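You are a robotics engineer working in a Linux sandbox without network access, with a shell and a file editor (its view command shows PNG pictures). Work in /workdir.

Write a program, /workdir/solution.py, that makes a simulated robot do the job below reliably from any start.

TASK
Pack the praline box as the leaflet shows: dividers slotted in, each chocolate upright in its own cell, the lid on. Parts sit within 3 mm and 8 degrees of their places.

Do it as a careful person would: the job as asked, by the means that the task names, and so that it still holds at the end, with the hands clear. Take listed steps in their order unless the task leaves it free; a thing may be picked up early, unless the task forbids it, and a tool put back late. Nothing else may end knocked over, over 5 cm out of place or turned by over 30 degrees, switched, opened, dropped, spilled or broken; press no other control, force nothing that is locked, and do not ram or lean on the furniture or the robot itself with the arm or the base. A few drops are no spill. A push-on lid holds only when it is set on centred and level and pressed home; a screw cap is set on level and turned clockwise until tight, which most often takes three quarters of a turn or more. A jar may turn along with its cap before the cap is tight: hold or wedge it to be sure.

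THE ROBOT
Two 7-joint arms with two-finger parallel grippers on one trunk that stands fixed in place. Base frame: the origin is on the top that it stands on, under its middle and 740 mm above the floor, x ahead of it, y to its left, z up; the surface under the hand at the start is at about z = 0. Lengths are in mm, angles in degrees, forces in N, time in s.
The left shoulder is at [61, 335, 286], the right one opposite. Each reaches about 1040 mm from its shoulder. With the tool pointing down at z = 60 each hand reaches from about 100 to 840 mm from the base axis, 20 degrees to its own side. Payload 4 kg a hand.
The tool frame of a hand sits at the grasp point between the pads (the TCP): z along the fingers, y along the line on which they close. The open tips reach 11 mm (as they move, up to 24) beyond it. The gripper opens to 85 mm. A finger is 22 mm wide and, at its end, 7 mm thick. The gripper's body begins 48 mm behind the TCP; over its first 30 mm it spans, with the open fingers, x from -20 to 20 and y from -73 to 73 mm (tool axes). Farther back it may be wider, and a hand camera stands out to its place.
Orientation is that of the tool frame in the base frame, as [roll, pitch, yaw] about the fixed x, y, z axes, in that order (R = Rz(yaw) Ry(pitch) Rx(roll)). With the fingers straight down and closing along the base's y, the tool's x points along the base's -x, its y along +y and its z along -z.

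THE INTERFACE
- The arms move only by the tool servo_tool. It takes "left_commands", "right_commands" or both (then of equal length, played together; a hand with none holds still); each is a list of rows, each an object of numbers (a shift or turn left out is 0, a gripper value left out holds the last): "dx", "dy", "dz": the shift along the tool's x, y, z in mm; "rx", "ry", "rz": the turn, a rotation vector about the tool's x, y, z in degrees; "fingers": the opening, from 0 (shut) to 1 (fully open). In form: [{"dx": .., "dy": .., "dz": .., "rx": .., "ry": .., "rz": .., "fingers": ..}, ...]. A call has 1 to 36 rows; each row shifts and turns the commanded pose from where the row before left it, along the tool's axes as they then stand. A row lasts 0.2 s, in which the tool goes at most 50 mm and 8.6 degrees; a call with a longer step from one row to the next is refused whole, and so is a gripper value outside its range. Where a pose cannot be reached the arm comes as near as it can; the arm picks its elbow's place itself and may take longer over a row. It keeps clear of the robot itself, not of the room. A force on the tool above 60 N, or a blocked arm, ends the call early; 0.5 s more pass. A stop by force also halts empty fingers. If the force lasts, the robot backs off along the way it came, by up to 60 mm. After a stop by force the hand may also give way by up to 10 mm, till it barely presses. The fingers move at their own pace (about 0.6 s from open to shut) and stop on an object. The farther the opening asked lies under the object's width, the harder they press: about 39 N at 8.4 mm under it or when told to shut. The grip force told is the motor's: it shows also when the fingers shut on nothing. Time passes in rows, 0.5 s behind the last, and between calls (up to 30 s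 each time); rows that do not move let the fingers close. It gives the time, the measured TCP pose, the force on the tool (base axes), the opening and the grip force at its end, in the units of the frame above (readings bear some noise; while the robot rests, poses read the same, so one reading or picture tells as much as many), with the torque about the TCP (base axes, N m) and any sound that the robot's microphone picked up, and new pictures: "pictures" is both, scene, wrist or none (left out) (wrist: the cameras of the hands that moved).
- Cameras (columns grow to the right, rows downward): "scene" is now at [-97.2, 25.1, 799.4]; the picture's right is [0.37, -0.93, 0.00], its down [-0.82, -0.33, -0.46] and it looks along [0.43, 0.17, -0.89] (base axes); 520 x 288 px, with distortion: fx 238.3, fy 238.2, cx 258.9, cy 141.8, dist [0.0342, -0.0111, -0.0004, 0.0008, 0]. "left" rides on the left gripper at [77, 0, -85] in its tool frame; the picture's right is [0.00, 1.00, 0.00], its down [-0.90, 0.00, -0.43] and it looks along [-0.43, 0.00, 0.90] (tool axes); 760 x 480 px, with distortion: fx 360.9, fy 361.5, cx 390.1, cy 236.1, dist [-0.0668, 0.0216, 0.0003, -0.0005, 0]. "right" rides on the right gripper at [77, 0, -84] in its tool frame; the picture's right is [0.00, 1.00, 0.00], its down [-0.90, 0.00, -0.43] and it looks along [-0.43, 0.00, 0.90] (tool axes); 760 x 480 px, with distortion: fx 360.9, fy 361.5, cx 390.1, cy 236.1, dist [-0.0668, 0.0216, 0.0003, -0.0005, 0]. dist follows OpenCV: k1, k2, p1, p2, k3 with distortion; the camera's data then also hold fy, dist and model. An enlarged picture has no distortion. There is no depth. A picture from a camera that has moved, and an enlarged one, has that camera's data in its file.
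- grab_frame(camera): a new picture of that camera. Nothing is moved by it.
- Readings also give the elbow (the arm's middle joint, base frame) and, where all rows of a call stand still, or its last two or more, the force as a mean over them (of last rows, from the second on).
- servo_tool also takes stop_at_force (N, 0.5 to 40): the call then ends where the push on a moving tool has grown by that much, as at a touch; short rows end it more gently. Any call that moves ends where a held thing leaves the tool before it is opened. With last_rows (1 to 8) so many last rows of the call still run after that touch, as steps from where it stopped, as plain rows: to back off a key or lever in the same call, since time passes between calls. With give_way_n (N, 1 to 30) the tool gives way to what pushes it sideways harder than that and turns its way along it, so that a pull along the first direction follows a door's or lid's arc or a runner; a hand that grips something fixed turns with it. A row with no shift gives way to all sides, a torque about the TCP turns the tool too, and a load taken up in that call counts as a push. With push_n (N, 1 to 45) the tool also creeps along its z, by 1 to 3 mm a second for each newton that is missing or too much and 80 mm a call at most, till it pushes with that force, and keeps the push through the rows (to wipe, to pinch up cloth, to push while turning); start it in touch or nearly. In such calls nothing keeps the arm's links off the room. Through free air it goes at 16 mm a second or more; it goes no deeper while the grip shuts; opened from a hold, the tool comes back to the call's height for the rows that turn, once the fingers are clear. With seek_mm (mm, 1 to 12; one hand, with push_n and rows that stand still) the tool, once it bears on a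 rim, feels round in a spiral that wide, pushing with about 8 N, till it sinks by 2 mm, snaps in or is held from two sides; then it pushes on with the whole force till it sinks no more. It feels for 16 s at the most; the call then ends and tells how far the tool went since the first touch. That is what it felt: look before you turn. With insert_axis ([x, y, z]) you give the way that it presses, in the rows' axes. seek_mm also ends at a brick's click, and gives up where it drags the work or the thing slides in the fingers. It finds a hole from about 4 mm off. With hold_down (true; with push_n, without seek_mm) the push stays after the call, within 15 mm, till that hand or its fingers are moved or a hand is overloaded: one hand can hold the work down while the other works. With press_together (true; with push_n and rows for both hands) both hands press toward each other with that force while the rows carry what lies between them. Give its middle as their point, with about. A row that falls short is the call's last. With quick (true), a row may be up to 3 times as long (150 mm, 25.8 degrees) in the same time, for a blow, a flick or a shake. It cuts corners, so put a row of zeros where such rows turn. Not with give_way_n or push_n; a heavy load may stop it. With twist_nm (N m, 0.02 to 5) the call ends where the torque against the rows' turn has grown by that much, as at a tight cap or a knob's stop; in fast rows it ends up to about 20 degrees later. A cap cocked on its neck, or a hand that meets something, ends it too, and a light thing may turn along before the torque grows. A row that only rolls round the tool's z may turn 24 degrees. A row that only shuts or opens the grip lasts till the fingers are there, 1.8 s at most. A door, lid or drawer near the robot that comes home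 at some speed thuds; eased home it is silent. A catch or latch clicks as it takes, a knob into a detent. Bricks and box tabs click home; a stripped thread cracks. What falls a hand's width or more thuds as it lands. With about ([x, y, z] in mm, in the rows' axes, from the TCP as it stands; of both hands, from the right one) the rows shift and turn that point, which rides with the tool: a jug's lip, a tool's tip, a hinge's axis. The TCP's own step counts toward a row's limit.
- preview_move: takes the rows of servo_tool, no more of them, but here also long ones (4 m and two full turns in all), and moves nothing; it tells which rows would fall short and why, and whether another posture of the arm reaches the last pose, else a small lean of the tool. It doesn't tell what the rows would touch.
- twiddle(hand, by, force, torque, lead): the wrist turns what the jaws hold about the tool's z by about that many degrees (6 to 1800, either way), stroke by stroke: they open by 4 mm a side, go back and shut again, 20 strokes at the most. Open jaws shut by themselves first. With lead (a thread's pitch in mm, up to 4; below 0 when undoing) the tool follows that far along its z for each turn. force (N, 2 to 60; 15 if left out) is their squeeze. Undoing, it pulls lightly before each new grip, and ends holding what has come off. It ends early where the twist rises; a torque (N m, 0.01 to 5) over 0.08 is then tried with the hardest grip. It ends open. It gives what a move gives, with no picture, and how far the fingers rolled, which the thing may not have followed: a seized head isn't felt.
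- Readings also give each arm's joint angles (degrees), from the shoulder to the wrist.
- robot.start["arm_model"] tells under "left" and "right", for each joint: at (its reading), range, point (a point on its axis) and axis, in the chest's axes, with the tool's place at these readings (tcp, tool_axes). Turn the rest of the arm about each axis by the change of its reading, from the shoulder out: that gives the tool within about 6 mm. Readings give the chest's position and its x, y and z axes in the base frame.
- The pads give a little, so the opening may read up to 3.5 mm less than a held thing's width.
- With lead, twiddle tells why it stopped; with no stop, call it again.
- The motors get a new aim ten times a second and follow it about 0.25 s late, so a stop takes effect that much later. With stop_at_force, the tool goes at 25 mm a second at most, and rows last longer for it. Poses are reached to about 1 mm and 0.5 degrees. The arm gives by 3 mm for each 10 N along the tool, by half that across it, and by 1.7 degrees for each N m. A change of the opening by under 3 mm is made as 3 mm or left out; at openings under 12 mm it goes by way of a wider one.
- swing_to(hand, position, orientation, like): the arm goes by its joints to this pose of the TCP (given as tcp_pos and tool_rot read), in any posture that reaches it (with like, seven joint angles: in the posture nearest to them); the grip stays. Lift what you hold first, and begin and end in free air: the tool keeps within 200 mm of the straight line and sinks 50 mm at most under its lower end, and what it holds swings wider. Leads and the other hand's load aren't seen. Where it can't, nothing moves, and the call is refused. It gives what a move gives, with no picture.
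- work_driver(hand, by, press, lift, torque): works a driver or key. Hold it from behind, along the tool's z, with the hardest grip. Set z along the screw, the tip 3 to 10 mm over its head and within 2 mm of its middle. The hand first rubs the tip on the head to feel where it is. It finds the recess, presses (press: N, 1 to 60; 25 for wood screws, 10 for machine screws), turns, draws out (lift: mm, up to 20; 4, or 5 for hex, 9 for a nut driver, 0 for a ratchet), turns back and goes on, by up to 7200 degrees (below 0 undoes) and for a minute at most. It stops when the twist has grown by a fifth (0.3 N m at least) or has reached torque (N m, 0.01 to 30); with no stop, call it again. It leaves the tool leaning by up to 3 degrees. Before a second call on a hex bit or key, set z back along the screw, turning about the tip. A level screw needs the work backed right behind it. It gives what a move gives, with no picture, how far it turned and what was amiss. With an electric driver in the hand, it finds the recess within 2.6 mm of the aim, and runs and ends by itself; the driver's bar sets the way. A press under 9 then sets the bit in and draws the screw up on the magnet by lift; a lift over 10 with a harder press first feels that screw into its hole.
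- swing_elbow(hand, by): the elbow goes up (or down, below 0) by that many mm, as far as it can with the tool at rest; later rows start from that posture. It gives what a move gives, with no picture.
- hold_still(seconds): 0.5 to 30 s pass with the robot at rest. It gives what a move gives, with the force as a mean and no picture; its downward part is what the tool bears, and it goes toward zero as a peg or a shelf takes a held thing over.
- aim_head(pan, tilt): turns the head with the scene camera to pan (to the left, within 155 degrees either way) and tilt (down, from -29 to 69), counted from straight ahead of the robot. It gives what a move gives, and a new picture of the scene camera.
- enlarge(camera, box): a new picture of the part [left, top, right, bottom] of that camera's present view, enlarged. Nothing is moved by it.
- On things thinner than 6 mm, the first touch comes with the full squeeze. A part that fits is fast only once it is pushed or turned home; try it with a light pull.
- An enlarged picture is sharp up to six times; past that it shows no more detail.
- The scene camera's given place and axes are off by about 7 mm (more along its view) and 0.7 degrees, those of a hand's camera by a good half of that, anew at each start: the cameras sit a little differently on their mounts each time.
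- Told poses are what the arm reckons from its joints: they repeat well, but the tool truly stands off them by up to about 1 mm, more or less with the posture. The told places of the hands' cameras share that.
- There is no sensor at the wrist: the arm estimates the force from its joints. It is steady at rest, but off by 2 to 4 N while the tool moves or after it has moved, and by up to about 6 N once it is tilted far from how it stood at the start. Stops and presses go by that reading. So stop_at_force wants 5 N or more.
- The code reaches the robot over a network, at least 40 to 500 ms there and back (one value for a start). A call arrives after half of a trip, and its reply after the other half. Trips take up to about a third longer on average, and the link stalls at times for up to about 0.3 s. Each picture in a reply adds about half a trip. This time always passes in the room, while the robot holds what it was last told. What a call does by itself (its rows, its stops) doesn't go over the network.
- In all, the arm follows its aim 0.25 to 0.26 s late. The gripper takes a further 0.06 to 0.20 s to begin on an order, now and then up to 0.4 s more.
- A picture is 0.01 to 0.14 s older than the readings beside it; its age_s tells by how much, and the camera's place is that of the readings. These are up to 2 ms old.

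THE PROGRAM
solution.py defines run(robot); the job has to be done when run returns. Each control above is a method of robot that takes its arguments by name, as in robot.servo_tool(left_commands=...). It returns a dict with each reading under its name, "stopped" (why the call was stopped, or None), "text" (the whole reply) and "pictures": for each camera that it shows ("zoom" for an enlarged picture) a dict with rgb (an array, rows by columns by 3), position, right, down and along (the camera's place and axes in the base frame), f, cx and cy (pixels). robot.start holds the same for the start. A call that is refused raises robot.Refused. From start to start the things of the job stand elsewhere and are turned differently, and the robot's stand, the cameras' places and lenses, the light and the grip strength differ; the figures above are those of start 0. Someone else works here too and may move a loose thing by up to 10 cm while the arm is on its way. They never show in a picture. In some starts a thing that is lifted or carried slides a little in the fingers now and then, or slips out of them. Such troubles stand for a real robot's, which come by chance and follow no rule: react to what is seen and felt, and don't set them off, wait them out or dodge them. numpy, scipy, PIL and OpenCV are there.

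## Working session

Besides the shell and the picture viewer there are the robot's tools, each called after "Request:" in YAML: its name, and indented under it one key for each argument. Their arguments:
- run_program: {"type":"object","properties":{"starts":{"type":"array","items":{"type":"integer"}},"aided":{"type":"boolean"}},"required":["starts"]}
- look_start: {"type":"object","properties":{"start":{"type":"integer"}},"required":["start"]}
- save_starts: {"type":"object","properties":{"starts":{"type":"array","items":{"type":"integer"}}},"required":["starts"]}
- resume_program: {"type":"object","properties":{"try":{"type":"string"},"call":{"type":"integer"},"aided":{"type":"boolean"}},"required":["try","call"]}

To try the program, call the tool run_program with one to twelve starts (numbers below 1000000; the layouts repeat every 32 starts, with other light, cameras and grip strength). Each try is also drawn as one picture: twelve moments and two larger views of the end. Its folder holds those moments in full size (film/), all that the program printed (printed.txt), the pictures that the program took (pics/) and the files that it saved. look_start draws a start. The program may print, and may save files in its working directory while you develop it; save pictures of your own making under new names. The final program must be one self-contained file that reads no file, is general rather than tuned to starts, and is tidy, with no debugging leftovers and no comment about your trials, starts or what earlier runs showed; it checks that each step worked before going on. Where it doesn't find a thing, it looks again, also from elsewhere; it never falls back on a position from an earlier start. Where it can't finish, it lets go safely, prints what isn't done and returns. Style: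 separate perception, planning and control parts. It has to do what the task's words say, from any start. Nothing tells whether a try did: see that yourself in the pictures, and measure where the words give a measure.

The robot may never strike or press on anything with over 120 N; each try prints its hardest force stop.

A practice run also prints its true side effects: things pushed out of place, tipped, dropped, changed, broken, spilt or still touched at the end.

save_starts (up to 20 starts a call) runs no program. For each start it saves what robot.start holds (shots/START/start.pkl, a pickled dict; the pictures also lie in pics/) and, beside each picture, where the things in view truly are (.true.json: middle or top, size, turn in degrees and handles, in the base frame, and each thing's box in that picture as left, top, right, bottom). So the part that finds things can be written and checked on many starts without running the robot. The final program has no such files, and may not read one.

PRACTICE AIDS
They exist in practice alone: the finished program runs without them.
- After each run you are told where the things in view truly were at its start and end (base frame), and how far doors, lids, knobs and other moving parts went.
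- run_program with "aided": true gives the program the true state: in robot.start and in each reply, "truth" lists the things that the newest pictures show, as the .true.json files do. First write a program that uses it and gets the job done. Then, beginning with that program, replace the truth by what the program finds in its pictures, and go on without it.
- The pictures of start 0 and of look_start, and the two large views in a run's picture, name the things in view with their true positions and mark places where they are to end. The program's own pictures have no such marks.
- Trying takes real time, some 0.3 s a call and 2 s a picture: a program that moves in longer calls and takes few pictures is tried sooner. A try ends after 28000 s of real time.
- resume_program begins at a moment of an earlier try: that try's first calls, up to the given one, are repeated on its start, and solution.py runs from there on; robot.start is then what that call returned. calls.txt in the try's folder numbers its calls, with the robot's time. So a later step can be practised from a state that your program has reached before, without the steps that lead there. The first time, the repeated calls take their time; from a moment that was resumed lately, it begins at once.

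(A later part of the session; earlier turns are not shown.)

Request:
run_program:
  starts: [181,182,188,151,155,160,166,169]
  aided: true

```text
start 181: the program ran to its end; ended at 1147 s after 546 calls; force stops 0; side effects: none; picture: runs/031_start181/film.png
truly, at the start (base frame, mm): long divider strip middle [143.0, 130.0, 22.0], turned -93.0 degrees; long divider strip middle [176.0, 129.0, 22.0], turned -93.0 degrees; short divider strip middle [209.0, 127.0, 22.0], turned -93.0 degrees; short divider strip middle [242.0, 126.0, 22.0], turned -93.0 degrees; ribboned lid middle [344.0, 121.0, 38.0], turned -93.0 degrees; cherry bonbon middle [245.0, -454.0, 16.0], turned -93.0 degrees; pistachio praline middle [238.0, -614.0, 16.0], turned -53.0 degrees; white truffle middle [242.0, -534.0, 16.0], turned -13.0 degrees; hazelnut praline middle [322.0, -538.0, 16.0], turned 27.0 degrees; foil bonbon middle [318.0, -618.0, 16.0], turned 67.0 degrees; hazelnut praline middle [325.0, -458.0, 16.0], turned 107.0 degrees; praline leaflet middle [563.0, -192.0, 133.0], turned -93.0 degrees; praline box middle [325.0, -215.0, 34.0], turned -90.0 degrees; packing jig middle [325.0, -215.0, 13.0], turned -90.0 degrees; praline tray middle [262.0, -535.0, 6.0], turned -93.0 degrees; divider board middle [275.0, 125.0, 10.0], turned -93.0 degrees
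truly, at the end (base frame, mm): ribboned lid middle [327.0, -215.0, 52.0], turned 90.0 degrees; cherry bonbon middle [245.0, -454.0, 16.0], turned -93.0 degrees; pistachio praline middle [238.0, -614.0, 16.0], turned -53.0 degrees; white truffle middle [242.0, -534.0, 16.0], turned -13.0 degrees; hazelnut praline middle [322.0, -538.0, 16.0], turned 27.0 degrees; foil bonbon middle [318.0, -618.0, 16.0], turned 67.0 degrees; hazelnut praline middle [325.0, -458.0, 16.0], turned 107.0 degrees; white truffle middle [172.0, -531.0, 16.0], turned 147.0 degrees; pistachio praline middle [168.0, -611.0, 16.0], turned -173.0 degrees; praline tray middle [262.0, -535.0, 6.0], turned -93.0 degrees; fountain parts board middle [120.0, 940.0, 10.0], turned -90.0 degrees
long divider: test drop
long divider: the fingers met something
long divider: test drop
long divider: it lay hemmed in and had to be slid clear
long divider: it lay hemmed in and had to be slid clear
long divider: it slipped out of the fingers
short divider: test drop
short divider: it slipped out of the fingers
undone []

start 182: the program ran to its end; ended at 1555 s after 827 calls; force stops 0; side effects: none; picture: runs/031_start182/film.png
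truly, at the start (base frame, mm): long divider strip middle [195.0, 281.0, 22.0], turned -84.0 degrees; long divider strip middle [227.0, 285.0, 22.0], turned -84.0 degrees; short divider strip middle [260.0, 288.0, 22.0], turned -84.0 degrees; short divider strip middle [293.0, 292.0, 22.0], turned -84.0 degrees; ribboned lid middle [395.0, 304.0, 38.0], turned -84.0 degrees; cherry bonbon middle [309.0, -230.0, 16.0], turned -96.0 degrees; pistachio praline middle [293.0, -389.0, 16.0], turned -56.0 degrees; white truffle middle [301.0, -309.0, 16.0], turned -16.0 degrees; hazelnut praline middle [380.0, -317.0, 16.0], turned 24.0 degrees; foil bonbon middle [372.0, -397.0, 16.0], turned 64.0 degrees; hazelnut praline middle [389.0, -238.0, 16.0], turned 104.0 degrees; white truffle middle [231.0, -302.0, 16.0], turned 144.0 degrees; pistachio praline middle [223.0, -381.0, 16.0], turned -176.0 degrees; cherry bonbon middle [240.0, -222.0, 16.0], turned -136.0 degrees; praline leaflet middle [610.0, -59.0, 133.0], turned -92.0 degrees; praline tray middle [321.0, -311.0, 6.0], turned -96.0 degrees
truly, at the end (base frame, mm): long divider strip middle [347.0, -12.0, 31.0], turned -90.0 degrees; long divider strip middle [453.0, 100.0, 1.0], turned -97.0 degrees; short divider strip middle [252.0, 286.0, 22.0], turned -83.0 degrees; short divider strip middle [285.0, 291.0, 22.0], turned -83.0 degrees; ribboned lid middle [387.0, 304.0, 38.0], turned -83.0 degrees; cherry bonbon middle [309.0, -230.0, 16.0], turned -96.0 degrees; pistachio praline middle [293.0, -389.0, 16.0], turned -56.0 degrees; white truffle middle [301.0, -309.0, 16.0], turned -16.0 degrees; hazelnut praline middle [380.0, -317.0, 16.0], turned 24.0 degrees; foil bonbon middle [372.0, -397.0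, 16.0], turned 64.0 degrees; hazelnut praline middle [389.0, -238.0, 16.0], turned 104.0 degrees; white truffle middle [231.0, -302.0, 16.0], turned 144.0 degrees; pistachio praline middle [223.0, -381.0, 16.0], turned -176.0 degrees; cherry bonbon middle [240.0, -222.0, 16.0], turned -136.0 degrees
long divider: test drop
long divider: the fingers met something
long divider: the fingers met something
long divider: it slipped out of the fingers
long divider: the fingers met something
long divider: it is not to be seen
long divider: it lies where the fingers cannot take it
long divider: it is not to be seen
long divider: it lies where the fingers cannot take it
long divider: it is not to be seen
long divider: it lies where the fingers cannot take it
long divider: it is not to be seen
long divider: it lies where the fingers cannot take it
undone ['3 of the dividers', 'the pralines', 'the lid']

start 188: the program ran to its end; ended at 1120 s after 562 calls; force stops 0; side effects: none; picture: runs/031_start188/film.png
truly, at the start (base frame, mm): long divider strip middle [201.0, 362.0, 22.0], turned -86.0 degrees; long divider strip middle [234.0, 365.0, 22.0], turned -86.0 degrees; short divider strip middle [266.0, 368.0, 22.0], turned -86.0 degrees; short divider strip middle [299.0, 370.0, 22.0], turned -86.0 degrees; ribboned lid middle [402.0, 378.0, 38.0], turned -86.0 degrees; cherry bonbon middle [294.0, -151.0, 16.0], turned -99.0 degrees; pistachio praline middle [268.0, -309.0, 16.0], turned -59.0 degrees; white truffle middle [281.0, -230.0, 16.0], turned -19.0 degrees; hazelnut praline middle [360.0, -243.0, 16.0], turned 21.0 degrees; foil bonbon middle [347.0, -322.0, 16.0], turned 61.0 degrees; hazelnut praline middle [373.0, -164.0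, 16.0], turned 101.0 degrees; white truffle middle [212.0, -219.0, 16.0], turned 141.0 degrees; pistachio praline middle [199.0, -298.0, 16.0], turned -179.0 degrees; cherry bonbon middle [225.0, -140.0, 16.0], turned -139.0 degrees; praline leaflet middle [616.0, 74.0, 133.0], turned -88.0 degrees; praline tray middle [301.0, -234.0, 6.0], turned -99.0 degrees
truly, at the end (base frame, mm): long divider strip middle [302.0, 85.0, 31.0], turned -90.0 degrees; long divider strip middle [346.0, 86.0, 31.0], turned -90.0 degrees; short divider strip middle [265.0, 368.0, 22.0], turned -85.0 degrees; short divider strip middle [282.0, 407.0, 21.0], turned -86.0 degrees; ribboned lid middle [402.0, 378.0, 38.0], turned -85.0 degrees; cherry bonbon middle [294.0, -151.0, 16.0], turned -99.0 degrees; pistachio praline middle [268.0, -309.0, 16.0], turned -59.0 degrees; white truffle middle [281.0, -230.0, 16.0], turned -19.0 degrees; hazelnut praline middle [360.0, -243.0, 16.0], turned 21.0 degrees; foil bonbon middle [347.0, -322.0, 16.0], turned 61.0 degrees; hazelnut praline middle [373.0, -164.0, 16.0], turned 101.0 degrees; white truffle middle [212.0, -219.0, 16.0], turned 141.0 degrees; pistachio praline middle [199.0, -298.0, 16.0], turned -179.0 degrees; cherry bonbon middle [225.0, -140.0, 16.0], turned -139.0 degrees
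long divider: test drop
long divider: it lay hemmed in and had to be slid clear
long divider: test drop
short divider: test drop
short divider: it lay hemmed in and had to be slid clear
short divider: the fingers met something
short divider: the fingers met something
short divider: the fingers met something
short divider: the fingers closed on nothing
short divider: the fingers met something
short divider: it lay hemmed in and had to be slid clear
undone ['2 of the dividers', 'the pralines', 'the lid']

start 151: the program ran to its end; ended at 690 s after 323 calls; force stops 0; side effects: none; picture: runs/031_start151/film.png
truly, at the start (base frame, mm): long divider strip middle [209.0, 388.0, 22.0], turned -84.0 degrees; long divider strip middle [242.0, 391.0, 22.0], turned -84.0 degrees; short divider strip middle [275.0, 394.0, 22.0], turned -84.0 degrees; short divider strip middle [308.0, 397.0, 22.0], turned -84.0 degrees; ribboned lid middle [410.0, 407.0, 38.0], turned -84.0 degrees; cherry bonbon middle [286.0, -166.0, 16.0], turned -74.0 degrees; pistachio praline middle [331.0, -319.0, 16.0], turned -34.0 degrees; white truffle middle [309.0, -242.0, 16.0], turned 6.0 degrees; hazelnut praline middle [385.0, -220.0, 16.0], turned 46.0 degrees; foil bonbon middle [408.0, -297.0, 16.0], turned 86.0 degrees; hazelnut praline middle [363.0, -143.0, 16.0], turned 126.0 degrees; white truffle middle [241.0, -262.0, 16.0], turned 166.0 degrees; pistachio praline middle [264.0, -339.0, 16.0], turned -154.0 degrees; cherry bonbon middle [219.0, -185.0, 16.0], turned -114.0 degrees; praline leaflet middle [629.0, 85.0, 133.0], turned -90.0 degrees; praline box middle [325.0, 85.0, 34.0], turned -90.0 degrees
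truly, at the end (base frame, mm): long divider strip middle [209.0, 389.0, 22.0], turned -84.0 degrees; long divider strip middle [226.0, 411.0, 21.0], turned -84.0 degrees; short divider strip middle [275.0, 394.0, 22.0], turned -84.0 degrees; short divider strip middle [308.0, 397.0, 22.0], turned -84.0 degrees; ribboned lid middle [411.0, 407.0, 38.0], turned -84.0 degrees; cherry bonbon middle [286.0, -166.0, 16.0], turned -74.0 degrees; pistachio praline middle [331.0, -319.0, 16.0], turned -34.0 degrees; white truffle middle [309.0, -242.0, 16.0], turned 6.0 degrees; hazelnut praline middle [385.0, -220.0, 16.0], turned 46.0 degrees; foil bonbon middle [408.0, -297.0, 16.0], turned 86.0 degrees; hazelnut praline middle [363.0, -143.0, 16.0], turned 126.0 degrees; white truffle middle [241.0, -262.0, 16.0], turned 166.0 degrees; pistachio praline middle [264.0, -339.0, 16.0], turned -154.0 degrees; cherry bonbon middle [219.0, -185.0, 16.0], turned -114.0 degrees; divider board middle [342.0, 401.0, 10.0], turned -84.0 degrees
long divider: test drop
long divider: it lay hemmed in and had to be slid clear
long divider: the fingers met something
long divider: the fingers closed on nothing
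long divider: the fingers met something
long divider: the fingers closed on nothing
long divider: it lay hemmed in and had to be slid clear
long divider: it lies where the fingers cannot take it
undone ['4 of the dividers', 'the pralines', 'the lid']

start 155: the program ran to its end; ended at 1175 s after 565 calls; force stops 0; side effects: none; picture: runs/031_start155/film.png
truly, at the start (base frame, mm): long divider strip middle [199.0, 406.0, 22.0], turned -79.0 degrees; long divider strip middle [231.0, 413.0, 22.0], turned -79.0 degrees; short divider strip middle [264.0, 419.0, 22.0], turned -79.0 degrees; short divider strip middle [296.0, 426.0, 22.0], turned -79.0 degrees; ribboned lid middle [397.0, 446.0, 38.0], turned -79.0 degrees; cherry bonbon middle [317.0, -60.0, 16.0], turned -91.0 degrees; pistachio praline middle [315.0, -220.0, 16.0], turned -51.0 degrees; white truffle middle [316.0, -140.0, 16.0], turned -11.0 degrees; hazelnut praline middle [396.0, -141.0, 16.0], turned 29.0 degrees; foil bonbon middle [395.0, -221.0, 16.0], turned 69.0 degrees; hazelnut praline middle [397.0, -61.0, 16.0], turned 109.0 degrees; white truffle middle [246.0, -139.0, 16.0], turned 149.0 degrees; pistachio praline middle [245.0, -219.0, 16.0], turned -171.0 degrees; cherry bonbon middle [247.0, -59.0, 16.0], turned -131.0 degrees; divider board middle [329.0, 432.0, 10.0], turned -79.0 degrees; praline leaflet middle [618.0, 100.0, 133.0], turned -89.0 degrees
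truly, at the end (base frame, mm): ribboned lid middle [327.0, 134.0, 52.0], turned -90.0 degrees; cherry bonbon middle [317.0, -60.0, 16.0], turned -91.0 degrees; pistachio praline middle [315.0, -220.0, 16.0], turned -51.0 degrees; white truffle middle [316.0, -140.0, 16.0], turned -11.0 degrees; hazelnut praline middle [396.0, -141.0, 16.0], turned 29.0 degrees; foil bonbon middle [395.0, -221.0, 16.0], turned 69.0 degrees; hazelnut praline middle [397.0, -61.0, 16.0], turned 109.0 degrees; white truffle middle [246.0, -139.0, 16.0], turned 149.0 degrees; pistachio praline middle [245.0, -219.0, 16.0], turned -171.0 degrees; cherry bonbon middle [247.0, -59.0, 16.0], turned -131.0 degrees; divider board middle [329.0, 432.0, 10.0], turned -79.0 degrees
long divider: test drop
long divider: it lies where the fingers cannot take it
long divider: it lay hemmed in and had to be slid clear
long divider: the fingers met something
long divider: it slipped out of the fingers
long divider: it slipped out of the fingers
long divider: test drop
short divider: test drop
short divider: it lay hemmed in and had to be slid clear
undone []

start 160: the program ran to its end; ended at 712 s after 311 calls; force stops 4, the hardest at 175 N; side effects: none; picture: runs/031_start160/film.png
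truly, at the start (base frame, mm): short divider strip middle [251.0, 539.0, 22.0], turned -93.0 degrees; short divider strip middle [284.0, 537.0, 22.0], turned -93.0 degrees; ribboned lid middle [387.0, 532.0, 38.0], turned -93.0 degrees; cherry bonbon middle [219.0, -45.0, 16.0], turned -83.0 degrees; pistachio praline middle [237.0, -203.0, 16.0], turned -43.0 degrees; white truffle middle [228.0, -124.0, 16.0], turned -3.0 degrees; hazelnut praline middle [308.0, -115.0, 16.0], turned 37.0 degrees; foil bonbon middle [317.0, -194.0, 16.0], turned 77.0 degrees; hazelnut praline middle [298.0, -35.0, 16.0], turned 117.0 degrees; white truffle middle [159.0, -132.0, 16.0], turned 157.0 degrees; pistachio praline middle [168.0, -212.0, 16.0], turned -163.0 degrees; cherry bonbon middle [149.0, -53.0, 16.0], turned -123.0 degrees; divider board middle [318.0, 535.0, 10.0], turned -93.0 degrees; praline leaflet middle [584.0, 141.0, 133.0], turned -87.0 degrees; praline tray middle [248.0, -122.0, 6.0], turned -83.0 degrees; praline box middle [325.0, 185.0, 34.0], turned -90.0 degrees
truly, at the end (base frame, mm): long divider strip middle [185.0, 542.0, 22.0], turned -93.0 degrees; long divider strip middle [241.0, 537.0, 21.0], turned -93.0 degrees; short divider strip middle [252.0, 539.0, 22.0], turned -93.0 degrees; short divider strip middle [284.0, 537.0, 22.0], turned -93.0 degrees; ribboned lid middle [376.0, 533.0, 38.0], turned -93.0 degrees; cherry bonbon middle [219.0, -45.0, 16.0], turned -83.0 degrees; pistachio praline middle [237.0, -203.0, 16.0], turned -43.0 degrees; white truffle middle [228.0, -124.0, 16.0], turned -3.0 degrees; hazelnut praline middle [308.0, -115.0, 16.0], turned 37.0 degrees; foil bonbon middle [317.0, -194.0, 16.0], turned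 77.0 degrees; hazelnut praline middle [298.0, -35.0, 16.0], turned 117.0 degrees; white truffle middle [159.0, -132.0, 16.0], turned 157.0 degrees; pistachio praline middle [168.0, -212.0, 16.0], turned -163.0 degrees; cherry bonbon middle [149.0, -53.0, 16.0], turned -123.0 degrees; divider board middle [318.0, 535.0, 10.0], turned -93.0 degrees
long divider: test drop
long divider: the hand could not get there
long divider: the hand could not get there
long divider: the fingers met something
long divider: the fingers met something
long divider: the fingers met something
long divider: the fingers met something
long divider: the hand could not get there
undone ['4 of the dividers', 'the pralines', 'the lid']

start 166: the program ran to its end; ended at 640 s after 349 calls; force stops 1, the hardest at 60 N; side effects: none; picture: runs/031_start166/film.png
truly, at the start (base frame, mm): long divider strip middle [128.0, 108.0, 22.0], turned -94.0 degrees; long divider strip middle [161.0, 105.0, 22.0], turned -94.0 degrees; short divider strip middle [193.0, 103.0, 22.0], turned -94.0 degrees; short divider strip middle [226.0, 101.0, 22.0], turned -94.0 degrees; ribboned lid middle [329.0, 93.0, 38.0], turned -94.0 degrees; cherry bonbon middle [316.0, -477.0, 16.0], turned -114.0 degrees; white truffle middle [283.0, -550.0, 16.0], turned -34.0 degrees; hazelnut praline middle [356.0, -583.0, 16.0], turned 6.0 degrees; foil bonbon middle [323.0, -656.0, 16.0], turned 46.0 degrees; hazelnut praline middle [389.0, -510.0, 16.0], turned 86.0 degrees; cherry bonbon middle [252.0, -448.0, 16.0], turned -154.0 degrees; praline tray middle [301.0, -558.0, 6.0], turned -114.0 degrees; praline box middle [325.0, -215.0, 34.0], turned -90.0 degrees; praline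 leaflet middle [615.0, -209.0, 133.0], turned -91.0 degrees; packing jig middle [325.0, -215.0, 13.0], turned -90.0 degrees; divider board middle [260.0, 98.0, 10.0], turned -94.0 degrees
truly, at the end (base frame, mm): long divider strip middle [97.0, 113.0, 1.0], turned -93.0 degrees; long divider strip middle [160.0, 105.0, 22.0], turned -94.0 degrees; short divider strip middle [193.0, 103.0, 22.0], turned -94.0 degrees; short divider strip middle [226.0, 101.0, 22.0], turned -94.0 degrees; ribboned lid middle [306.0, 95.0, 38.0], turned -94.0 degrees; cherry bonbon middle [316.0, -477.0, 16.0], turned -114.0 degrees; pistachio praline middle [250.0, -623.0, 16.0], turned -74.0 degrees; white truffle middle [283.0, -550.0, 16.0], turned -34.0 degrees; hazelnut praline middle [356.0, -583.0, 16.0], turned 6.0 degrees; foil bonbon middle [323.0, -656.0, 16.0], turned 46.0 degrees; hazelnut praline middle [389.0, -510.0, 16.0], turned 86.0 degrees; white truffle middle [219.0, -521.0, 16.0], turned 126.0 degrees; pistachio praline middle [186.0, -594.0, 16.0], turned 166.0 degrees; cherry bonbon middle [252.0, -448.0, 16.0], turned -154.0 degrees; praline tray middle [301.0, -558.0, 6.0], turned -114.0 degrees
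long divider: test drop
long divider: it lies where the fingers cannot take it
long divider: it lies where the fingers cannot take it
long divider: it lies where the fingers cannot take it
long divider: it lay hemmed in and had to be slid clear
long divider: it slipped out of the fingers
long divider: the fingers closed on nothing
long divider: it lies where the fingers cannot take it
undone ['4 of the dividers', 'the pralines', 'the lid']

start 169: the program ran to its end; ended at 503 s after 243 calls; force stops 0; side effects: none; picture: runs/031_start169/film.png
truly, at the start (base frame, mm): long divider strip middle [206.0, 61.0, 22.0], turned -84.0 degrees; long divider strip middle [238.0, 65.0, 22.0], turned -84.0 degrees; short divider strip middle [271.0, 68.0, 22.0], turned -84.0 degrees; short divider strip middle [304.0, 72.0, 22.0], turned -84.0 degrees; ribboned lid middle [406.0, 83.0, 38.0], turned -84.0 degrees; cherry bonbon middle [240.0, -475.0, 16.0], turned -83.0 degrees; pistachio praline middle [260.0, -634.0, 16.0], turned -43.0 degrees; white truffle middle [250.0, -555.0, 16.0], turned -3.0 degrees; hazelnut praline middle [329.0, -544.0, 16.0], turned 37.0 degrees; foil bonbon middle [340.0, -624.0, 16.0], turned 77.0 degrees; hazelnut praline middle [319.0, -465.0, 16.0], turned 117.0 degrees; white truffle middle [180.0, -564.0, 16.0], turned 157.0 degrees; pistachio praline middle [191.0, -643.0, 16.0], turned -163.0 degrees; cherry bonbon middle [170.0, -484.0, 16.0], turned -123.0 degrees; praline leaflet middle [622.0, -214.0, 133.0], turned -88.0 degrees; praline tray middle [270.0, -552.0, 6.0], turned -83.0 degrees
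truly, at the end (base frame, mm): long divider strip middle [206.0, 61.0, 22.0], turned -84.0 degrees; long divider strip middle [294.0, 72.0, 21.0], turned -84.0 degrees; short divider strip middle [271.0, 68.0, 22.0], turned -84.0 degrees; short divider strip middle [305.0, 72.0, 22.0], turned -84.0 degrees; ribboned lid middle [399.0, 81.0, 38.0], turned -84.0 degrees; cherry bonbon middle [240.0, -475.0, 16.0], turned -83.0 degrees; pistachio praline middle [260.0, -634.0, 16.0], turned -43.0 degrees; white truffle middle [250.0, -555.0, 16.0], turned -3.0 degrees; hazelnut praline middle [329.0, -544.0, 16.0], turned 37.0 degrees; foil bonbon middle [340.0, -624.0, 16.0], turned 77.0 degrees; hazelnut praline middle [319.0, -465.0, 16.0], turned 117.0 degrees; white truffle middle [180.0, -564.0, 16.0], turned 157.0 degrees; pistachio praline middle [191.0, -643.0, 16.0], turned -163.0 degrees; cherry bonbon middle [170.0, -484.0, 16.0], turned -123.0 degrees; praline tray middle [270.0, -552.0, 6.0], turned -83.0 degrees
long divider: test drop
long divider: it lies where the fingers cannot take it
long divider: it lies where the fingers cannot take it
long divider: it lies where the fingers cannot take it
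long divider: it lies where the fingers cannot take it
long divider: it lies where the fingers cannot take it
long divider: it lies where the fingers cannot take it
long divider: it lies where the fingers cannot take it
undone ['4 of the dividers', 'the pralines', 'the lid']
```

```bash
cd /workdir; grep -E 'FALL|SETBACK|SLIP|ODD|strays|plan|touch|press|slid|grip|meeting|taken|SHORT|standing|lag' runs/031_start160/log.txt | cut -c1-330; grep -n -i "force" runs/031_start160/calls.txt | head; ls runs/031_start160
```

```text
[7 27] lag right [1.98 0.35] []
[22 57] lag left [1.91 0.32] []
[38 84] plan lid left 0.02 [ 0.    0.   22.46] 176.83 5.0 -3.08
[46 103]   grip 15.8 23.4 (-1.1 -2.3 45.2 | -180.0 -4.9 90.0) [1.3 1.6 0.2]
[50 110] FALL lid shifted [-13.98   0.74   0.  ]
[50 110] plan long left 0.17 [ 0.    0.   10.71] 86.72 -10.0 90.0
[54 121]   standing 3 (284.5 537.0 13.0 | 0.0 0.0 86.9)
[57 127]   grip 2.3 18.2 (4.6 -0.3 33.7 | 180.0 10.1 -0.1) [2.1 1.5 0.8]
[61 133] FALL long 14 25 (232.5 535.7 47.3 | 25.1 0.0 86.9)
[62 134] SETBACK long divider test drop
[67 142]    ODD long divider strip [241.0, 537.0, 21.0] -93.0 90
[67 142]    ODD short divider strip [252.0, 539.0, 22.0] -93.0 9
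[86 180] strays [237.43 535.94  25.  ] (235.9 537.4 12.7 | 49.5 -0.1 87.0) (186.0 540.8 14.0 | 0.0 -0.3 -93.0) TRUE 241 537 21 y-93 t90
[86 180] plan stray left 1.27 [0.  0.  8.8] 0.0
[88 198] lag left [13.15  3.67] []
[89 199] SHORT left [11.8   4.67] None [-16.8  49.8   9.6  95.9  13.2  75.5 -69.1] [-21.87  54.04   0.    92.59  19.    80.56 -76.5 ]
[90 201] lag left [16.87  4.61] []
[91 202] SHORT left [16.7   4.71] None [-15.2  41.6  10.2  87.7  15.   95.9 -65.8] [-22.65  36.23   0.    90.78  18.02  94.52 -69.48]
[93 206] SHORT left [19.15  0.32] stopped in row 4 (left hand): the force on the tool passed its limit at 62 N (the readings are from after the stop); the commanded pose is now the measured one [-20.   52.    2.9  92.6  17.6  82.1 -74.2] [-21.87  54.04   0.    92.59  19.    80.56 -76.5 ]
[93 206] SETBACK long divider the hand could not get there
[96 214] lag left [1.61 0.21] []
[98 215]    ODD long divider strip [241.0, 537.0, 21.0] -93.0 90
[98 215]    ODD short divider strip [252.0, 539.0, 22.0] -93.0 10
[117 254] strays [237.43 535.94  25.  ] (236.0 536.3 12.3 | 49.0 -0.4 87.0) (186.0 540.7 14.1 | 0.0 -0.2 -93.0) TRUE 241 537 21 y-93 t90
[117 254] plan stray left 1.21 [0.  0.  8.8] 0.0
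[119 268] SHORT left [18.26  0.33] stopped in row 18 (left hand): the force on the tool passed its limit at 120 N (the readings are from after the stop); the commanded pose is now the measured one [-28.8  52.8 -11.4  92.4  25.   85.   97.1] [-21.78  53.61   0.    93.18  18.98  79.92 103.17]
[122 273] SHORT left [17.94  0.29] stopped in row 4 (left hand): the force on the tool passed its limit at 64 N (the readings are from after the stop); the commanded pose is now the measured one [-23.   51.7  -1.5  92.9  19.6  82.3 103.2] [-21.78  53.61   0.    93.18  18.98  79.92 103.17]
[122 273] SETBACK long divider the hand could not get there
[125 282] lag left [1.65 0.51] []
[127 283]    ODD long divider strip [241.0, 537.0, 21.0] -93.0 90
[127 283]    ODD short divider strip [252.0, 539.0, 22.0] -93.0 10
[130 293] lag left [1.8 0.3] []
[133 299] lag left [1.63 0.63] []
[148 325] strays [237.43 535.94  25.  ] (233.5 536.9 17.1 | -66.9 0.1 -93.0) (186.1 541.0 13.8 | 0.0 -0.3 -93.0) TRUE 241 537 21 y-93 t90
[148 325] plan handover left 0.67 [42.    1.91  9.  ] 0.05 [0.  0.  8.8] 0.0 (330.0 -110.0 170.0 | 45.0 0.0 0.0)
[152 352] lag right [1.82 0.33] []
[154 357] lag right [1.98 0.39] []
[159 365] lag right [1.62 0.21] []
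[173 394]   touch (-1.5 -0.8 -12.0 | 0.5 -0.1 0.1) [ 0.1 -0.7  0.7]
[173 394] SETBACK long divider the fingers met something
[177 399]    ODD long divider strip [241.0, 537.0, 21.0] -93.0 90
[177 399]    ODD short divider strip [252.0, 539.0, 22.0] -93.0 10
[178 405] lag left [2.25 0.3 ] []
[181 410] lag left [1.88 0.22] []
[188 423] lag left [1.6 0.1] []
[199 443] strays [237.43 535.94  25.  ] (236.1 537.4 12.6 | 49.3 -0.3 87.0) (186.2 541.0 13.9 | -0.0 0.3 87.0) TRUE 241 537 21 y-93 t90
[199 443] plan handover left 0.66 [0.  3.4 9. ] 0.59 [40.    0.    9.76] -5.0 (330.0 -110.0 170.0 | 45.0 0.0 0.0)
[206 469]   touch (-6.0 -0.4 -24.0 | 0.1 -0.0 0.2) [ 3.2 -0.7  1.3]
[206 469] SETBACK long divider the fingers met something
[210 477]    ODD long divider strip [241.0, 537.0, 21.0] -93.0 90
[210 477]    ODD short divider strip [252.0, 539.0, 22.0] -93.0 10
[214 487] lag left [1.56 0.38] []
[217 492] lag left [1.54 0.41] []
[222 500] lag left [1.84 0.19] []
[225 504] lag left [1.64 0.24] []
[228 508] lag left [2.02 0.32] []
[234 523] lag left [2.36 0.25] []
[236 527] lag left [2.08 0.2 ] []
[238 528] strays [237.43 535.94  25.  ] (235.8 537.3 12.9 | -50.4 -0.1 -93.1) (186.1 541.0 13.7 | 0.0 -0.2 -93.0) TRUE 241 537 21 y-93 t90
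[238 528] plan handover left 0.53 [0.  3.4 9. ] 0.59 [40.    0.    9.76] -5.0 (330.0 110.0 170.0 | 45.0 0.0 0.0)
[244 557]   touch (5.8 0.2 -23.1 | 0.1 -0.0 0.2) [1.1 0.6 0.3]
[244 557] SETBACK long divider the fingers met something
[248 566]    ODD long divider strip [241.0, 537.0, 21.0] -93.0 90
[248 566]    ODD short divider strip [252.0, 539.0, 22.0] -93.0 10
[249 571] lag left [2.03 0.39] []
[256 584] lag left [1.75 0.22] []
[269 608] strays [237.43 535.94  25.  ] (232.9 537.2 18.8 | 73.5 -0.1 86.9) (186.0 541.1 13.5 | 0.0 -0.0 -93.0) TRUE 241 537 21 y-93 t90
[269 608] plan handover left 0.92 [0.   1.91 9.  ] 0.49 [40.    0.    9.76] 5.0 (400.0 -110.0 170.0 | 45.0 0.0 0.0)
[276 633]   touch (-2.5 -0.0 -8.8 | 0.1 0.1 0.1) [0.4 1.2 1. ]
[276 633] SETBACK long divider the fingers met something
[280 639]    ODD long divider strip [241.0, 537.0, 21.0] -93.0 90
[280 639]    ODD short divider strip [252.0, 539.0, 22.0] -93.0 10
[299 677] strays [237.43 535.94  25.  ] (236.2 536.3 12.2 | -47.8 0.2 -93.0) (186.1 541.0 13.8 | 0.0 -0.1 -93.0) TRUE 241 537 21 y-93 t90
[299 677] plan stray left 2.16 [0.  0.  8.8] 0.0
[301 692] SHORT left [16.04  0.51] stopped in row 18 (left hand): the force on the tool passed its limit at 175 N (the readings are from after the stop); the commanded pose is now the measured one [-32.4  52.8 -16.9  93.5  27.7  85.2  93.9] [-22.11  52.61   0.    94.16  18.79  78.79 103.52]
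[304 697] lag left [10.63  3.01] []
[305 699] SHORT left [9.84 3.71] None [-23.5  49.2  -1.   96.3  18.9  76.5 104. ] [-22.11  52.61   0.    94.16  18.79  78.79 103.52]
[305 699] SETBACK long divider the hand could not get there
[307 701] lag left [9.78 3.11] []
[308 702] SHORT left [9.16 3.51] None [-22.7  48.6  -0.8  93.5  18.9  83.2 104.7] [-22.77  45.07   0.    95.88  18.    80.59 105.96]
[310 709]    ODD long divider strip [241.0, 537.0, 21.0] -93.0 90
[310 709]    ODD short divider strip [252.0, 539.0, 22.0] -93.0 10
calls.txt
film
film.png
log.txt
meta.pkl
pics
printed.txt
solution.py
start.pkl
```

```bash
cd /workdir; grep -E 'FALL|SETBACK|SLIP|ODD|strays|plan|touch|press|slid|grip|meeting|taken|SHORT|standing' runs/031_start166/log.txt | cut -c1-260
```

```text
[32 56] plan lid right 0.02 [ 0.    0.   22.46] -3.68 5.0 -4.19
[43 71]   grip 16.1 38.9 (-1.2 -2.0 44.7 | 179.9 -5.0 90.0) [-0.6 -0.4  3.5]
[47 77] FALL lid shifted [-20.95   1.44  -0.  ]
[47 77] plan long right 0.01 [0.   0.   9.76] 86.46 5.0 -90.0
[60 105]   standing 3 (159.4 104.4 13.0 | 0.0 0.0 86.2) (192.3 102.4 13.0 | 0.0 0.0 86.1) (225.3 99.9 13.0 | 0.0 0.0 86.1)
[64 111]   grip 2.3 33.0 (-0.8 -0.5 33.4 | -179.9 -5.0 -0.1) [ 0.9 -1.4  1.1]
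[69 117] FALL long 14 25 (141.2 112.6 35.2 | 25.2 -0.3 86.1)
[70 118] SETBACK long divider test drop
[75 124]    ODD long divider strip [151.0, 112.0, 21.0] -94.0 90
[103 167] strays [145.75 112.6   25.  ] (159.2 110.7 20.5 | 90.0 -0.0 -93.8) TRUE 161 105 22 y-94 t3
[103 167] SETBACK long divider it lies where the fingers cannot take it
[109 182]    ODD long divider strip [151.0, 112.0, 21.0] -94.0 90
[137 226] strays [145.75 112.6   25.  ] (141.2 112.0 20.5 | -90.0 -0.1 -93.8) TRUE 151 112 21 y-94 t90
[137 226] SETBACK long divider it lies where the fingers cannot take it
[142 240]    ODD long divider strip [151.0, 112.0, 21.0] -94.0 90
[170 283] strays [145.75 112.6   25.  ] (159.2 110.8 20.4 | -90.0 0.1 86.2) (141.8 111.4 20.6 | 45.0 0.6 86.1) TRUE 161 105 22 y-94 t3 TRUE 151 112 21 y-94 t90
[170 283] SETBACK long divider it lies where the fingers cannot take it
[175 297]    ODD long divider strip [151.0, 112.0, 21.0] -94.0 90
[204 342] strays [145.75 112.6   25.  ] (159.2 110.9 20.7 | 90.0 -0.1 -93.8) (141.8 111.4 20.7 | 47.4 0.4 86.2) TRUE 161 105 22 y-94 t3 TRUE 151 112 21 y-94 t90
[204 342] plan slide right 0.89 (142.3 112.0 45.7 | 180.0 0.0 -3.8) [-25.94   1.74   0.  ]
[208 360]   touch [1.02 0.68 0.17] [0.5 0.3 1. ]
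[210 362]   press [1.02 0.78 0.17] [-0.1  0.   2.8]
[211 364]   slid [-23.68   3.78   0.07] [ 2.5 -0.8  2.7]
[212 365] SETBACK long divider it lay hemmed in and had to be slid clear
[217 373]    ODD long divider strip [127.0, 115.0, 21.0] -94.0 90
[235 408] SHORT right [10.08  3.51] None [ -63.3  -36.9 -138.6   93.8  -26.7   59.9   -3.8] [ 94.17  31.75   0.    93.93  -0.46  54.88 -33.9 ]
[245 420] strays [117.37 114.5   25.  ] (117.1 115.2 20.7 | 90.0 0.2 86.4) TRUE 127 115 21 y-94 t90
[245 420] plan handover right 0.97 [-42.   0.   9.] 0.05 [0.  0.  8.8] 0.0 (400.0 -110.0 170.0 | -45.0 0.0 0.0)
[248 435] SHORT right [84.87 24.9 ] None [-175.4  -26.1  -88.9   94.9  -28.6   84.1   53.5] [-66.98   6.6    0.    92.81   0.    80.59   6.98]
[273 490]   touch (-0.2 -3.5 -4.1 | 0.2 -0.0 -0.0) [-1.2 -0.5  2.6]
[276 493]   edge grip 12.4 3.8 (-42.3 -2.5 1.8 | -90.0 -86.4 -179.8) [-1.5  1.5  7.3]
[277 495] SLIP [123.05 156.74  45.7 ] 15.6 0.1 None 5
[277 495] SETBACK long divider it slipped out of the fingers
[282 500]    ODD long divider strip [117.0, 116.0, 21.0] -91.0 90
[303 540] strays [117.37 114.5   25.  ] (107.4 115.1 21.5 | 90.0 0.0 89.5) TRUE 117 116 21 y-91 t90
[303 540] plan handover right 0.42 [42.  0.  9.] 0.05 [0.  0.  8.8] 0.0 (400.0 -110.0 170.0 | -45.0 0.0 0.0)
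[312 571]   touch (-0.3 -0.2 -2.9 | -0.1 0.1 -0.0) [-0.5 -0.1  0.8]
[314 573] SETBACK long divider the fingers closed on nothing
[320 579]    ODD long divider strip [97.0, 113.0, 1.0] -93.0 90
[342 621] strays [117.37 114.5   25.  ] (87.5 113.2 -0.1 | 70.5 0.0 87.3) TRUE 97 113 1 y-93 t90
[342 621] SETBACK long divider it lies where the fingers cannot take it
[346 631]    ODD long divider strip [97.0, 113.0, 1.0] -93.0 90
```

```bash
cd /workdir; for f in $(grep -l "SLIP.*left the tool" runs/*/log.txt); do echo "== $f"; grep -B3 -A6 -m1 "SLIP.*left the tool" $f | grep -E "part|grip|SLIP|ODD|held|over" | cut -c1-150; done
```

```text
== runs/016_start6/log.txt
[42 78]   held (-0.5 -0.6 0.0 | 0.0 0.0 0.3) -0.28 2.4 TRUE 337 -202 73 y90 t0
[43 80] SLIP [ 348.96 -212.2    69.8 ] 0.0 stopped in row 3 (right hand): the held thing left the tool; the commanded pose is now the measured one 3
[48 88]    ODD long divider strip [343.0, -207.0, 46.0] 90.0 12
[54 101]   part (159.7 106.2 13.0 | 0.0 0.0 86.1) TRUE 161 105 22 y-94 t0
[57 106]   grip 2.4 14.4 (-1.4 -0.4 32.3 | 179.7 -5.0 0.1) [1.7 0.3 0.8]
== runs/026_start145/log.txt
[73 135]   part (189.2 472.7 13.0 | 0.0 0.0 99.6) TRUE 190 472 22 y-80 t0
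[77 141]   grip 2.4 20.1 (-10.4 0.5 35.1 | 179.9 -25.0 0.2) [3.  1.3 2.2]
[79 144] SLIP [295.36 309.46  85.49] 0.0 20.0 stopped in row 7 (right hand): the held thing left the tool; the commanded pose is now the measured one 
== runs/030_start181/log.txt
[93 174]   part (207.7 127.4 13.0 | 0.0 0.0 87.5) 
[96 180]   grip 2.4 23.1 (-0.2 -0.6 32.1 | 180.0 0.1 -0.1) [ 1.7 -1.2  3.2]
[99 184] SLIP [265.16  55.72  85.4 ] 0.0 23.1 stopped in row 5 (right hand): the held thing left the tool; the commanded pose is now the measured one 
== runs/030_start182/log.txt
[69 131]   part (226.7 284.4 13.0 | 0.0 0.0 96.5) 
[72 136]   grip 2.4 26.4 (-2.6 0.3 32.3 | -179.9 -4.9 -0.0) [-1.3  1.6  0.3]
[74 139] SLIP [246.85 251.83  84.79] 0.0 25.6 stopped in row 4 (right hand): the held thing left the tool; the commanded pose is now the measured one 
== runs/031_start155/log.txt
[201 446]   edge grip 17.8 20.6 (50.8 0.2 8.9 | 90.0 -78.8 0.6) [-2.3 -2.4  5.5]
[202 447] SLIP [273.69 321.33  27.6 ] 10.7 0.1 stopped in row 3 (right hand): the held thing left the tool; the commanded pose is now the measured one
[206 455]    ODD long divider strip [261.0, 371.0, 21.0] -80.0 90
[206 455]    ODD short divider strip [265.0, 419.0, 22.0] -79.0 10
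== runs/031_start181/log.txt
[305 668]   edge grip 17.8 19.1 (41.2 -0.4 9.7 | 90.0 87.7 -0.6) [-0.4 -0.5  3.9]
[307 674] SLIP [372.72 -25.69 174.98] 13.3 0.0 stopped in row 22 (right hand): the held thing left the tool; the commanded pose is now the measured on
[311 679]    ODD long divider strip [328.0, -49.0, 1.0] 171.0 90
[311 679]    ODD short divider strip [209.0, 128.0, 22.0] -93.0 10
```

```bash
cd /workdir; for s in 169 151 188; do echo == $s; grep -E 'FALL|SETBACK|SLIP|strays|plan s|plan h|touch|press|slid|edge grip|meeting|taken|standing' runs/031_start$s/log.txt | cut -c1-200 | awk '!(/SETBACK.*cannot take/ && n++>1)' | head -$([ $s = 169 ] && echo 8 || echo 60); done
```

```text
== 169
[38 77] FALL lid shifted [-17.89  -1.95   0.  ]
[44 93]   standing 2 (303.2 72.5 13.0 | 0.0 0.0 -83.7)
[52 106] FALL long 50 25 (288.6 72.4 35.5 | 25.2 -0.2 96.0)
[53 107] SETBACK long divider test drop
[80 160] strays [292.21  72.44  25.  ] (284.9 71.3 20.2 | -73.8 -0.2 -83.8) (204.9 62.5 13.2 | 0.0 0.3 -83.8) TRUE 294 72 21 y-84 t90
[80 160] SETBACK long divider it lies where the fingers cannot take it
[106 215] strays [292.21  72.44  25.  ] (285.0 71.6 20.3 | -73.0 0.1 -83.7) (288.0 72.3 12.1 | -48.3 -0.2 -83.8) (205.1 60.2 13.2 | 0.0 0.3 -83.9) TRUE 294 72 21 y-84 t90 TRUE 294 72 21 y-84 t90
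[106 215] SETBACK long divider it lies where the fingers cannot take it
== 151
[47 90]   standing 2 (275.3 392.2 13.0 | 0.0 0.0 -84.4) (307.8 395.3 13.0 | 0.0 0.0 -84.6)
[56 103] FALL long 10 -25 (252.8 386.1 32.9 | -18.1 0.2 95.4)
[57 104] SETBACK long divider test drop
[103 173] strays [250.21 385.9   25.  ] (253.9 388.2 21.8 | 90.0 -0.3 -83.8) (210.9 388.2 12.9 | 0.0 -0.2 -84.3) TRUE 244 387 21 y-84 t90
[103 173] plan slide right 1.03 (245.4 383.3 48.3 | 180.0 -10.0 96.2) [-13.92  -1.52   0.  ]
[112 211]   touch [ 4.24  0.93 -0.75] [-0.2 -0.5  1.7]
[114 213]   press [ 3.64 -0.17 -0.85] [ 0.4 -0.2  3.5]
[115 215]   slid [-9.26 -1.77 -0.95] [2.4 0.7 3. ]
[116 216] SETBACK long divider it lay hemmed in and had to be slid clear
[142 263] strays [235.27 386.37  25.  ] (242.4 387.4 22.3 | 90.0 -0.2 -84.2) TRUE 232 387 21 y-84 t90
[142 263] plan handover right 0.58 [-52.   0.   9.] 0.05 [0.  0.  8.8] 0.0 (400.0 -110.0 170.0 | -45.0 0.0 0.0)
[151 296]   touch (0.4 -0.9 -12.2 | 0.1 -0.2 -0.1) [-0.6  0.   4. ]
[151 296] SETBACK long divider the fingers met something
[176 341] strays [235.27 386.37  25.  ] (242.3 387.3 21.9 | 90.0 -0.6 -84.1) (209.4 388.4 11.5 | 0.0 0.3 95.6) TRUE 232 387 21 y-84 t90
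[176 341] plan handover right 0.45 [ 0.  -3.4  9. ] 0.41 [30.   0.   8.8] 0.0 (400.0 110.0 170.0 | -45.0 0.0 30.0)
[187 375] SETBACK long divider the fingers closed on nothing
[214 422] strays [235.27 386.37  25.  ] (242.4 387.4 22.4 | 90.0 -0.0 -84.2) TRUE 232 386 21 y-84 t90
[214 422] plan handover right 0.75 [-42.   0.   9.] 0.05 [0.  0.  8.8] 0.0 (400.0 -110.0 170.0 | -45.0 0.0 0.0)
[225 460]   touch (0.1 -1.2 -7.2 | 0.2 0.2 -0.1) [1.  0.2 1.1]
[225 460] SETBACK long divider the fingers met something
[249 511] strays [235.27 386.37  25.  ] (242.4 386.4 22.2 | 90.0 -0.4 -84.2) TRUE 232 386 21 y-84 t90
[249 511] plan handover right 0.52 [ 0.  -3.4  9. ] 0.53 [30.    0.   10.71] -10.0 (400.0 110.0 170.0 | -45.0 0.0 30.0)
[257 543]   touch (-0.4 -0.8 -5.8 | 0.1 0.2 0.2) [0.  0.6 2.9]
[260 546] SETBACK long divider the fingers closed on nothing
[285 595] strays [235.27 386.37  25.  ] (242.4 387.3 21.8 | 90.0 -0.1 -84.2) TRUE 232 386 21 y-84 t90
[285 595] plan slide left 2.35 (241.2 387.2 49.2 | 180.0 20.0 5.8) [-7.1  69.64  0.  ]
[288 612]   touch [ 0.77  0.88 -1.76] [0.3 1.3 0.4]
[290 614]   press [ 1.77  1.78 -2.46] [ 0.5 -0.3  2.1]
[291 618]   slid [-5.93 71.38 -2.66] [ 0.1 -0.2 -0.3]
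[292 619] SETBACK long divider it lay hemmed in and had to be slid clear
[317 671] strays [227.18 457.1   25.  ] (235.4 411.9 23.5 | 125.2 -1.4 -84.4) (209.4 387.7 15.9 | 0.0 -2.7 94.4) TRUE 226 411 21 y-84 t90 TRUE 209 389 22 y-84 t10
[317 671] SETBACK long divider it lies where the fingers cannot take it
== 188
[50 92]   standing 3 (201.5 364.2 13.0 | 0.0 0.0 -86.0) (267.8 369.4 13.0 | 0.0 0.0 -85.6) (300.2 371.8 13.0 | 0.0 0.0 -85.6)
[58 103] FALL long 18 -25 (250.4 376.9 46.1 | -17.4 0.0 94.4)
[59 104] SETBACK long divider test drop
[104 176] strays [248.11 376.42  25.  ] (249.4 375.6 21.4 | 90.0 -0.1 -85.1) TRUE 241 374 21 y-85 t90
[104 176] plan slide right 1.54 (240.8 370.9 48.0 | 180.0 -10.0 94.9) [  5.94 -69.75   0.  ]
[112 208]   touch [0.93 1.12 0.53] [-0.3  0.   0.4]
[114 210]   press [1.13 1.62 0.43] [-0.7 -0.6  3.1]
[115 214]   slid [  7.53 -68.18   0.53] [-0.8  0.6  2.7]
[116 215] SETBACK long divider it lay hemmed in and had to be slid clear
[140 257] strays [247.32 306.36  25.  ] (255.3 312.9 21.4 | 90.0 0.1 -85.2) TRUE 247 312 21 y-85 t90
[140 257] plan handover right 0.42 [-42.   0.   9.] 0.05 [0.  0.  8.8] 0.0 (400.0 -110.0 170.0 | -45.0 0.0 0.0)
[150 290]   edge grip 18.1 20.0 (-41.1 -0.4 6.9 | -90.0 85.2 -179.9) [-0.6 -1.7  6.7]
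[158 308]   meeting (-0.0 -0.4 0.0 | -0.0 0.0 -0.1) TRUE 399 -105 172 y180 t44 (400.3 -103.8 173.9 | -45.0 0.1 -0.1)
[162 314]   taken 2.4 [-1.3  1.8  0.5] [ 0.5 -1.8  2. ]
[194 368]   standing 2 (267.4 369.0 13.0 | 0.0 0.0 -85.6) (300.5 371.6 13.0 | 0.0 0.0 -85.6)
[205 382] FALL long 18 -25 (219.8 372.1 46.7 | -13.0 -0.0 94.4)
[206 382] SETBACK long divider test drop
[236 436] strays [217.3  373.08  25.  ] (217.2 371.5 21.2 | 90.0 -0.4 -85.1) TRUE 209 370 21 y-85 t90
[236 436] plan handover right 0.45 [-42.   0.   9.] 0.05 [0.  0.  8.8] 0.0 (400.0 -110.0 170.0 | -45.0 0.0 0.0)
[245 469]   touch (-2.0 0.4 -3.9 | 0.3 -0.2 -0.0) [ 0.9 -1.9  2.3]
[248 472]   edge grip 18.1 17.8 (-45.8 -0.7 8.9 | -90.0 85.1 179.6) [ 1.1 -0.9  3.6]
[256 491]   meeting (-0.0 -1.0 0.0 | -0.0 0.0 -0.4) TRUE 399 -106 177 y180 t45 (400.0 -106.7 177.7 | -45.3 -0.2 -0.4)
[259 496]   taken 2.4 [-1.1  0.2  0.6] [-0.9  0.  -0.2]
[285 552] plan short right 0.31 [ 0.    0.   12.56] 94.34 20.0 0.0
[290 562]   standing 1
[297 572] FALL short 10 -25 (311.0 372.1 47.4 | -24.9 -0.0 94.5)
[298 573] SETBACK short divider test drop
[324 616] strays [305.09 372.58  25.  ] (309.5 371.5 21.5 | 90.0 -0.1 -84.6) (266.4 367.3 13.2 | -0.0 0.1 94.4) TRUE 301 370 21 y-85 t90
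[324 616] plan slide left 1.09 (304.5 371.0 48.0 | 180.0 10.0 5.4) [-13.94  -1.31   0.  ]
[327 633]   touch [ 0.6  -0.2  -0.42] [ 0.2 -0.3  0. ]
[328 634]   press [ 0.8  -0.2  -0.52] [ 0.  -0.2  2.3]
[329 635]   slid [-12.4   -2.4   -0.22] [2.9 0.5 3.6]
[330 637] SETBACK short divider it lay hemmed in and had to be slid clear
[355 682] strays [287.14 369.14  25.  ] (297.1 370.4 22.1 | 90.0 -0.3 -84.1) (266.3 369.1 13.7 | 0.0 -0.2 94.4) TRUE 288 368 21 y-84 t90
[355 682] plan handover right 0.63 [-52.   0.   9.] 0.05 [0.  0.  8.8] 0.0 (400.0 -110.0 170.0 | -45.0 0.0 0.0)
[366 720]   touch (0.5 1.2 -13.1 | 0.2 0.3 0.4) [ 0.  -0.5  3. ]
[366 720] SETBACK short divider the fingers met something
[390 758] strays [287.14 369.14  25.  ] (297.0 369.7 21.6 | 90.0 -0.4 -84.2) (264.3 367.4 13.1 | -0.0 -0.1 94.4) TRUE 288 368 21 y-84 t90
[390 758] plan handover right 0.63 [-52.   0.   9.] 0.05 [0.  0.  8.8] 0.0 (400.0 -110.0 170.0 | -45.0 0.0 0.0)
[400 797]   touch (-0.3 -0.6 -8.5 | -0.1 -0.1 -0.1) [ 0.2 -0.5  1.2]
[400 797] SETBACK short divider the fingers met something
[431 847] strays [287.14 369.14  25.  ] (297.1 370.1 22.0 | 90.0 -0.4 -84.2) (264.6 368.2 13.7 | 0.0 0.1 94.4) TRUE 288 368 21 y-84 t90
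[431 847] plan handover right 0.87 [42.  -3.4  9. ] 0.01 [0.   0.   9.76] 5.0 (400.0 -110.0 170.0 | -45.0 0.0 0.0)
[441 880]   touch (1.4 1.2 -7.7 | -0.2 -0.2 -0.1) [ 1.6 -1.6  2.9]
[441 880] SETBACK short divider the fingers met something
[469 924] strays [287.14 369.14  25.  ] (297.0 369.4 21.9 | 90.0 -0.3 -84.2) (264.5 367.7 13.7 | 0.0 -0.0 94.3) TRUE 288 368 21 y-84 t90
[469 924] plan handover right 0.87 [-42.   -3.4   9. ] 0.17 [ 0.    0.   10.71] -10.0 (400.0 110.0 170.0 | -45.0 0.0 30.0)
[479 960] SETBACK short divider the fingers closed on nothing
[508 1007] strays [287.14 369.14  25.  ] (296.9 369.8 22.1 | 90.0 0.0 -84.2) (265.6 369.1 13.3 | 0.0 0.2 -85.6) TRUE 288 368 21 y-84 t90
[508 1007] plan handover right 0.97 [-52.   -3.4   9. ] 0.11 [0.   0.   9.76] -5.0 (400.0 110.0 170.0 | -45.0 0.0 30.0)
[519 1040]   touch (0.9 2.6 -7.0 | 0.2 0.2 0.2) [-0.3 -0.4  1.8]
[519 1040] SETBACK short divider the fingers met something
[549 1085] strays [287.14 369.14  25.  ] (296.9 370.0 22.2 | 90.0 -0.6 -84.1) (264.4 368.0 14.0 | -0.0 -0.2 -85.6) TRUE 288 368 21 y-84 t90
[549 1085] plan slide left 1.58 (291.9 369.5 48.7 | 180.0 10.0 5.9) [-5.12 49.74  0.  ]
[553 1103]   touch [ 0.42  0.43 -1.23] [ 1.5 -0.7  0.7]
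[554 1104]   press [ 0.72  0.43 -1.43] [ 0.3 -0.7  6. ]
[555 1107]   slid [-4.58 49.43 -1.53] [ 0.3 -1.6  3.2]
[556 1108] SETBACK short divider it lay hemmed in and had to be slid clear
```

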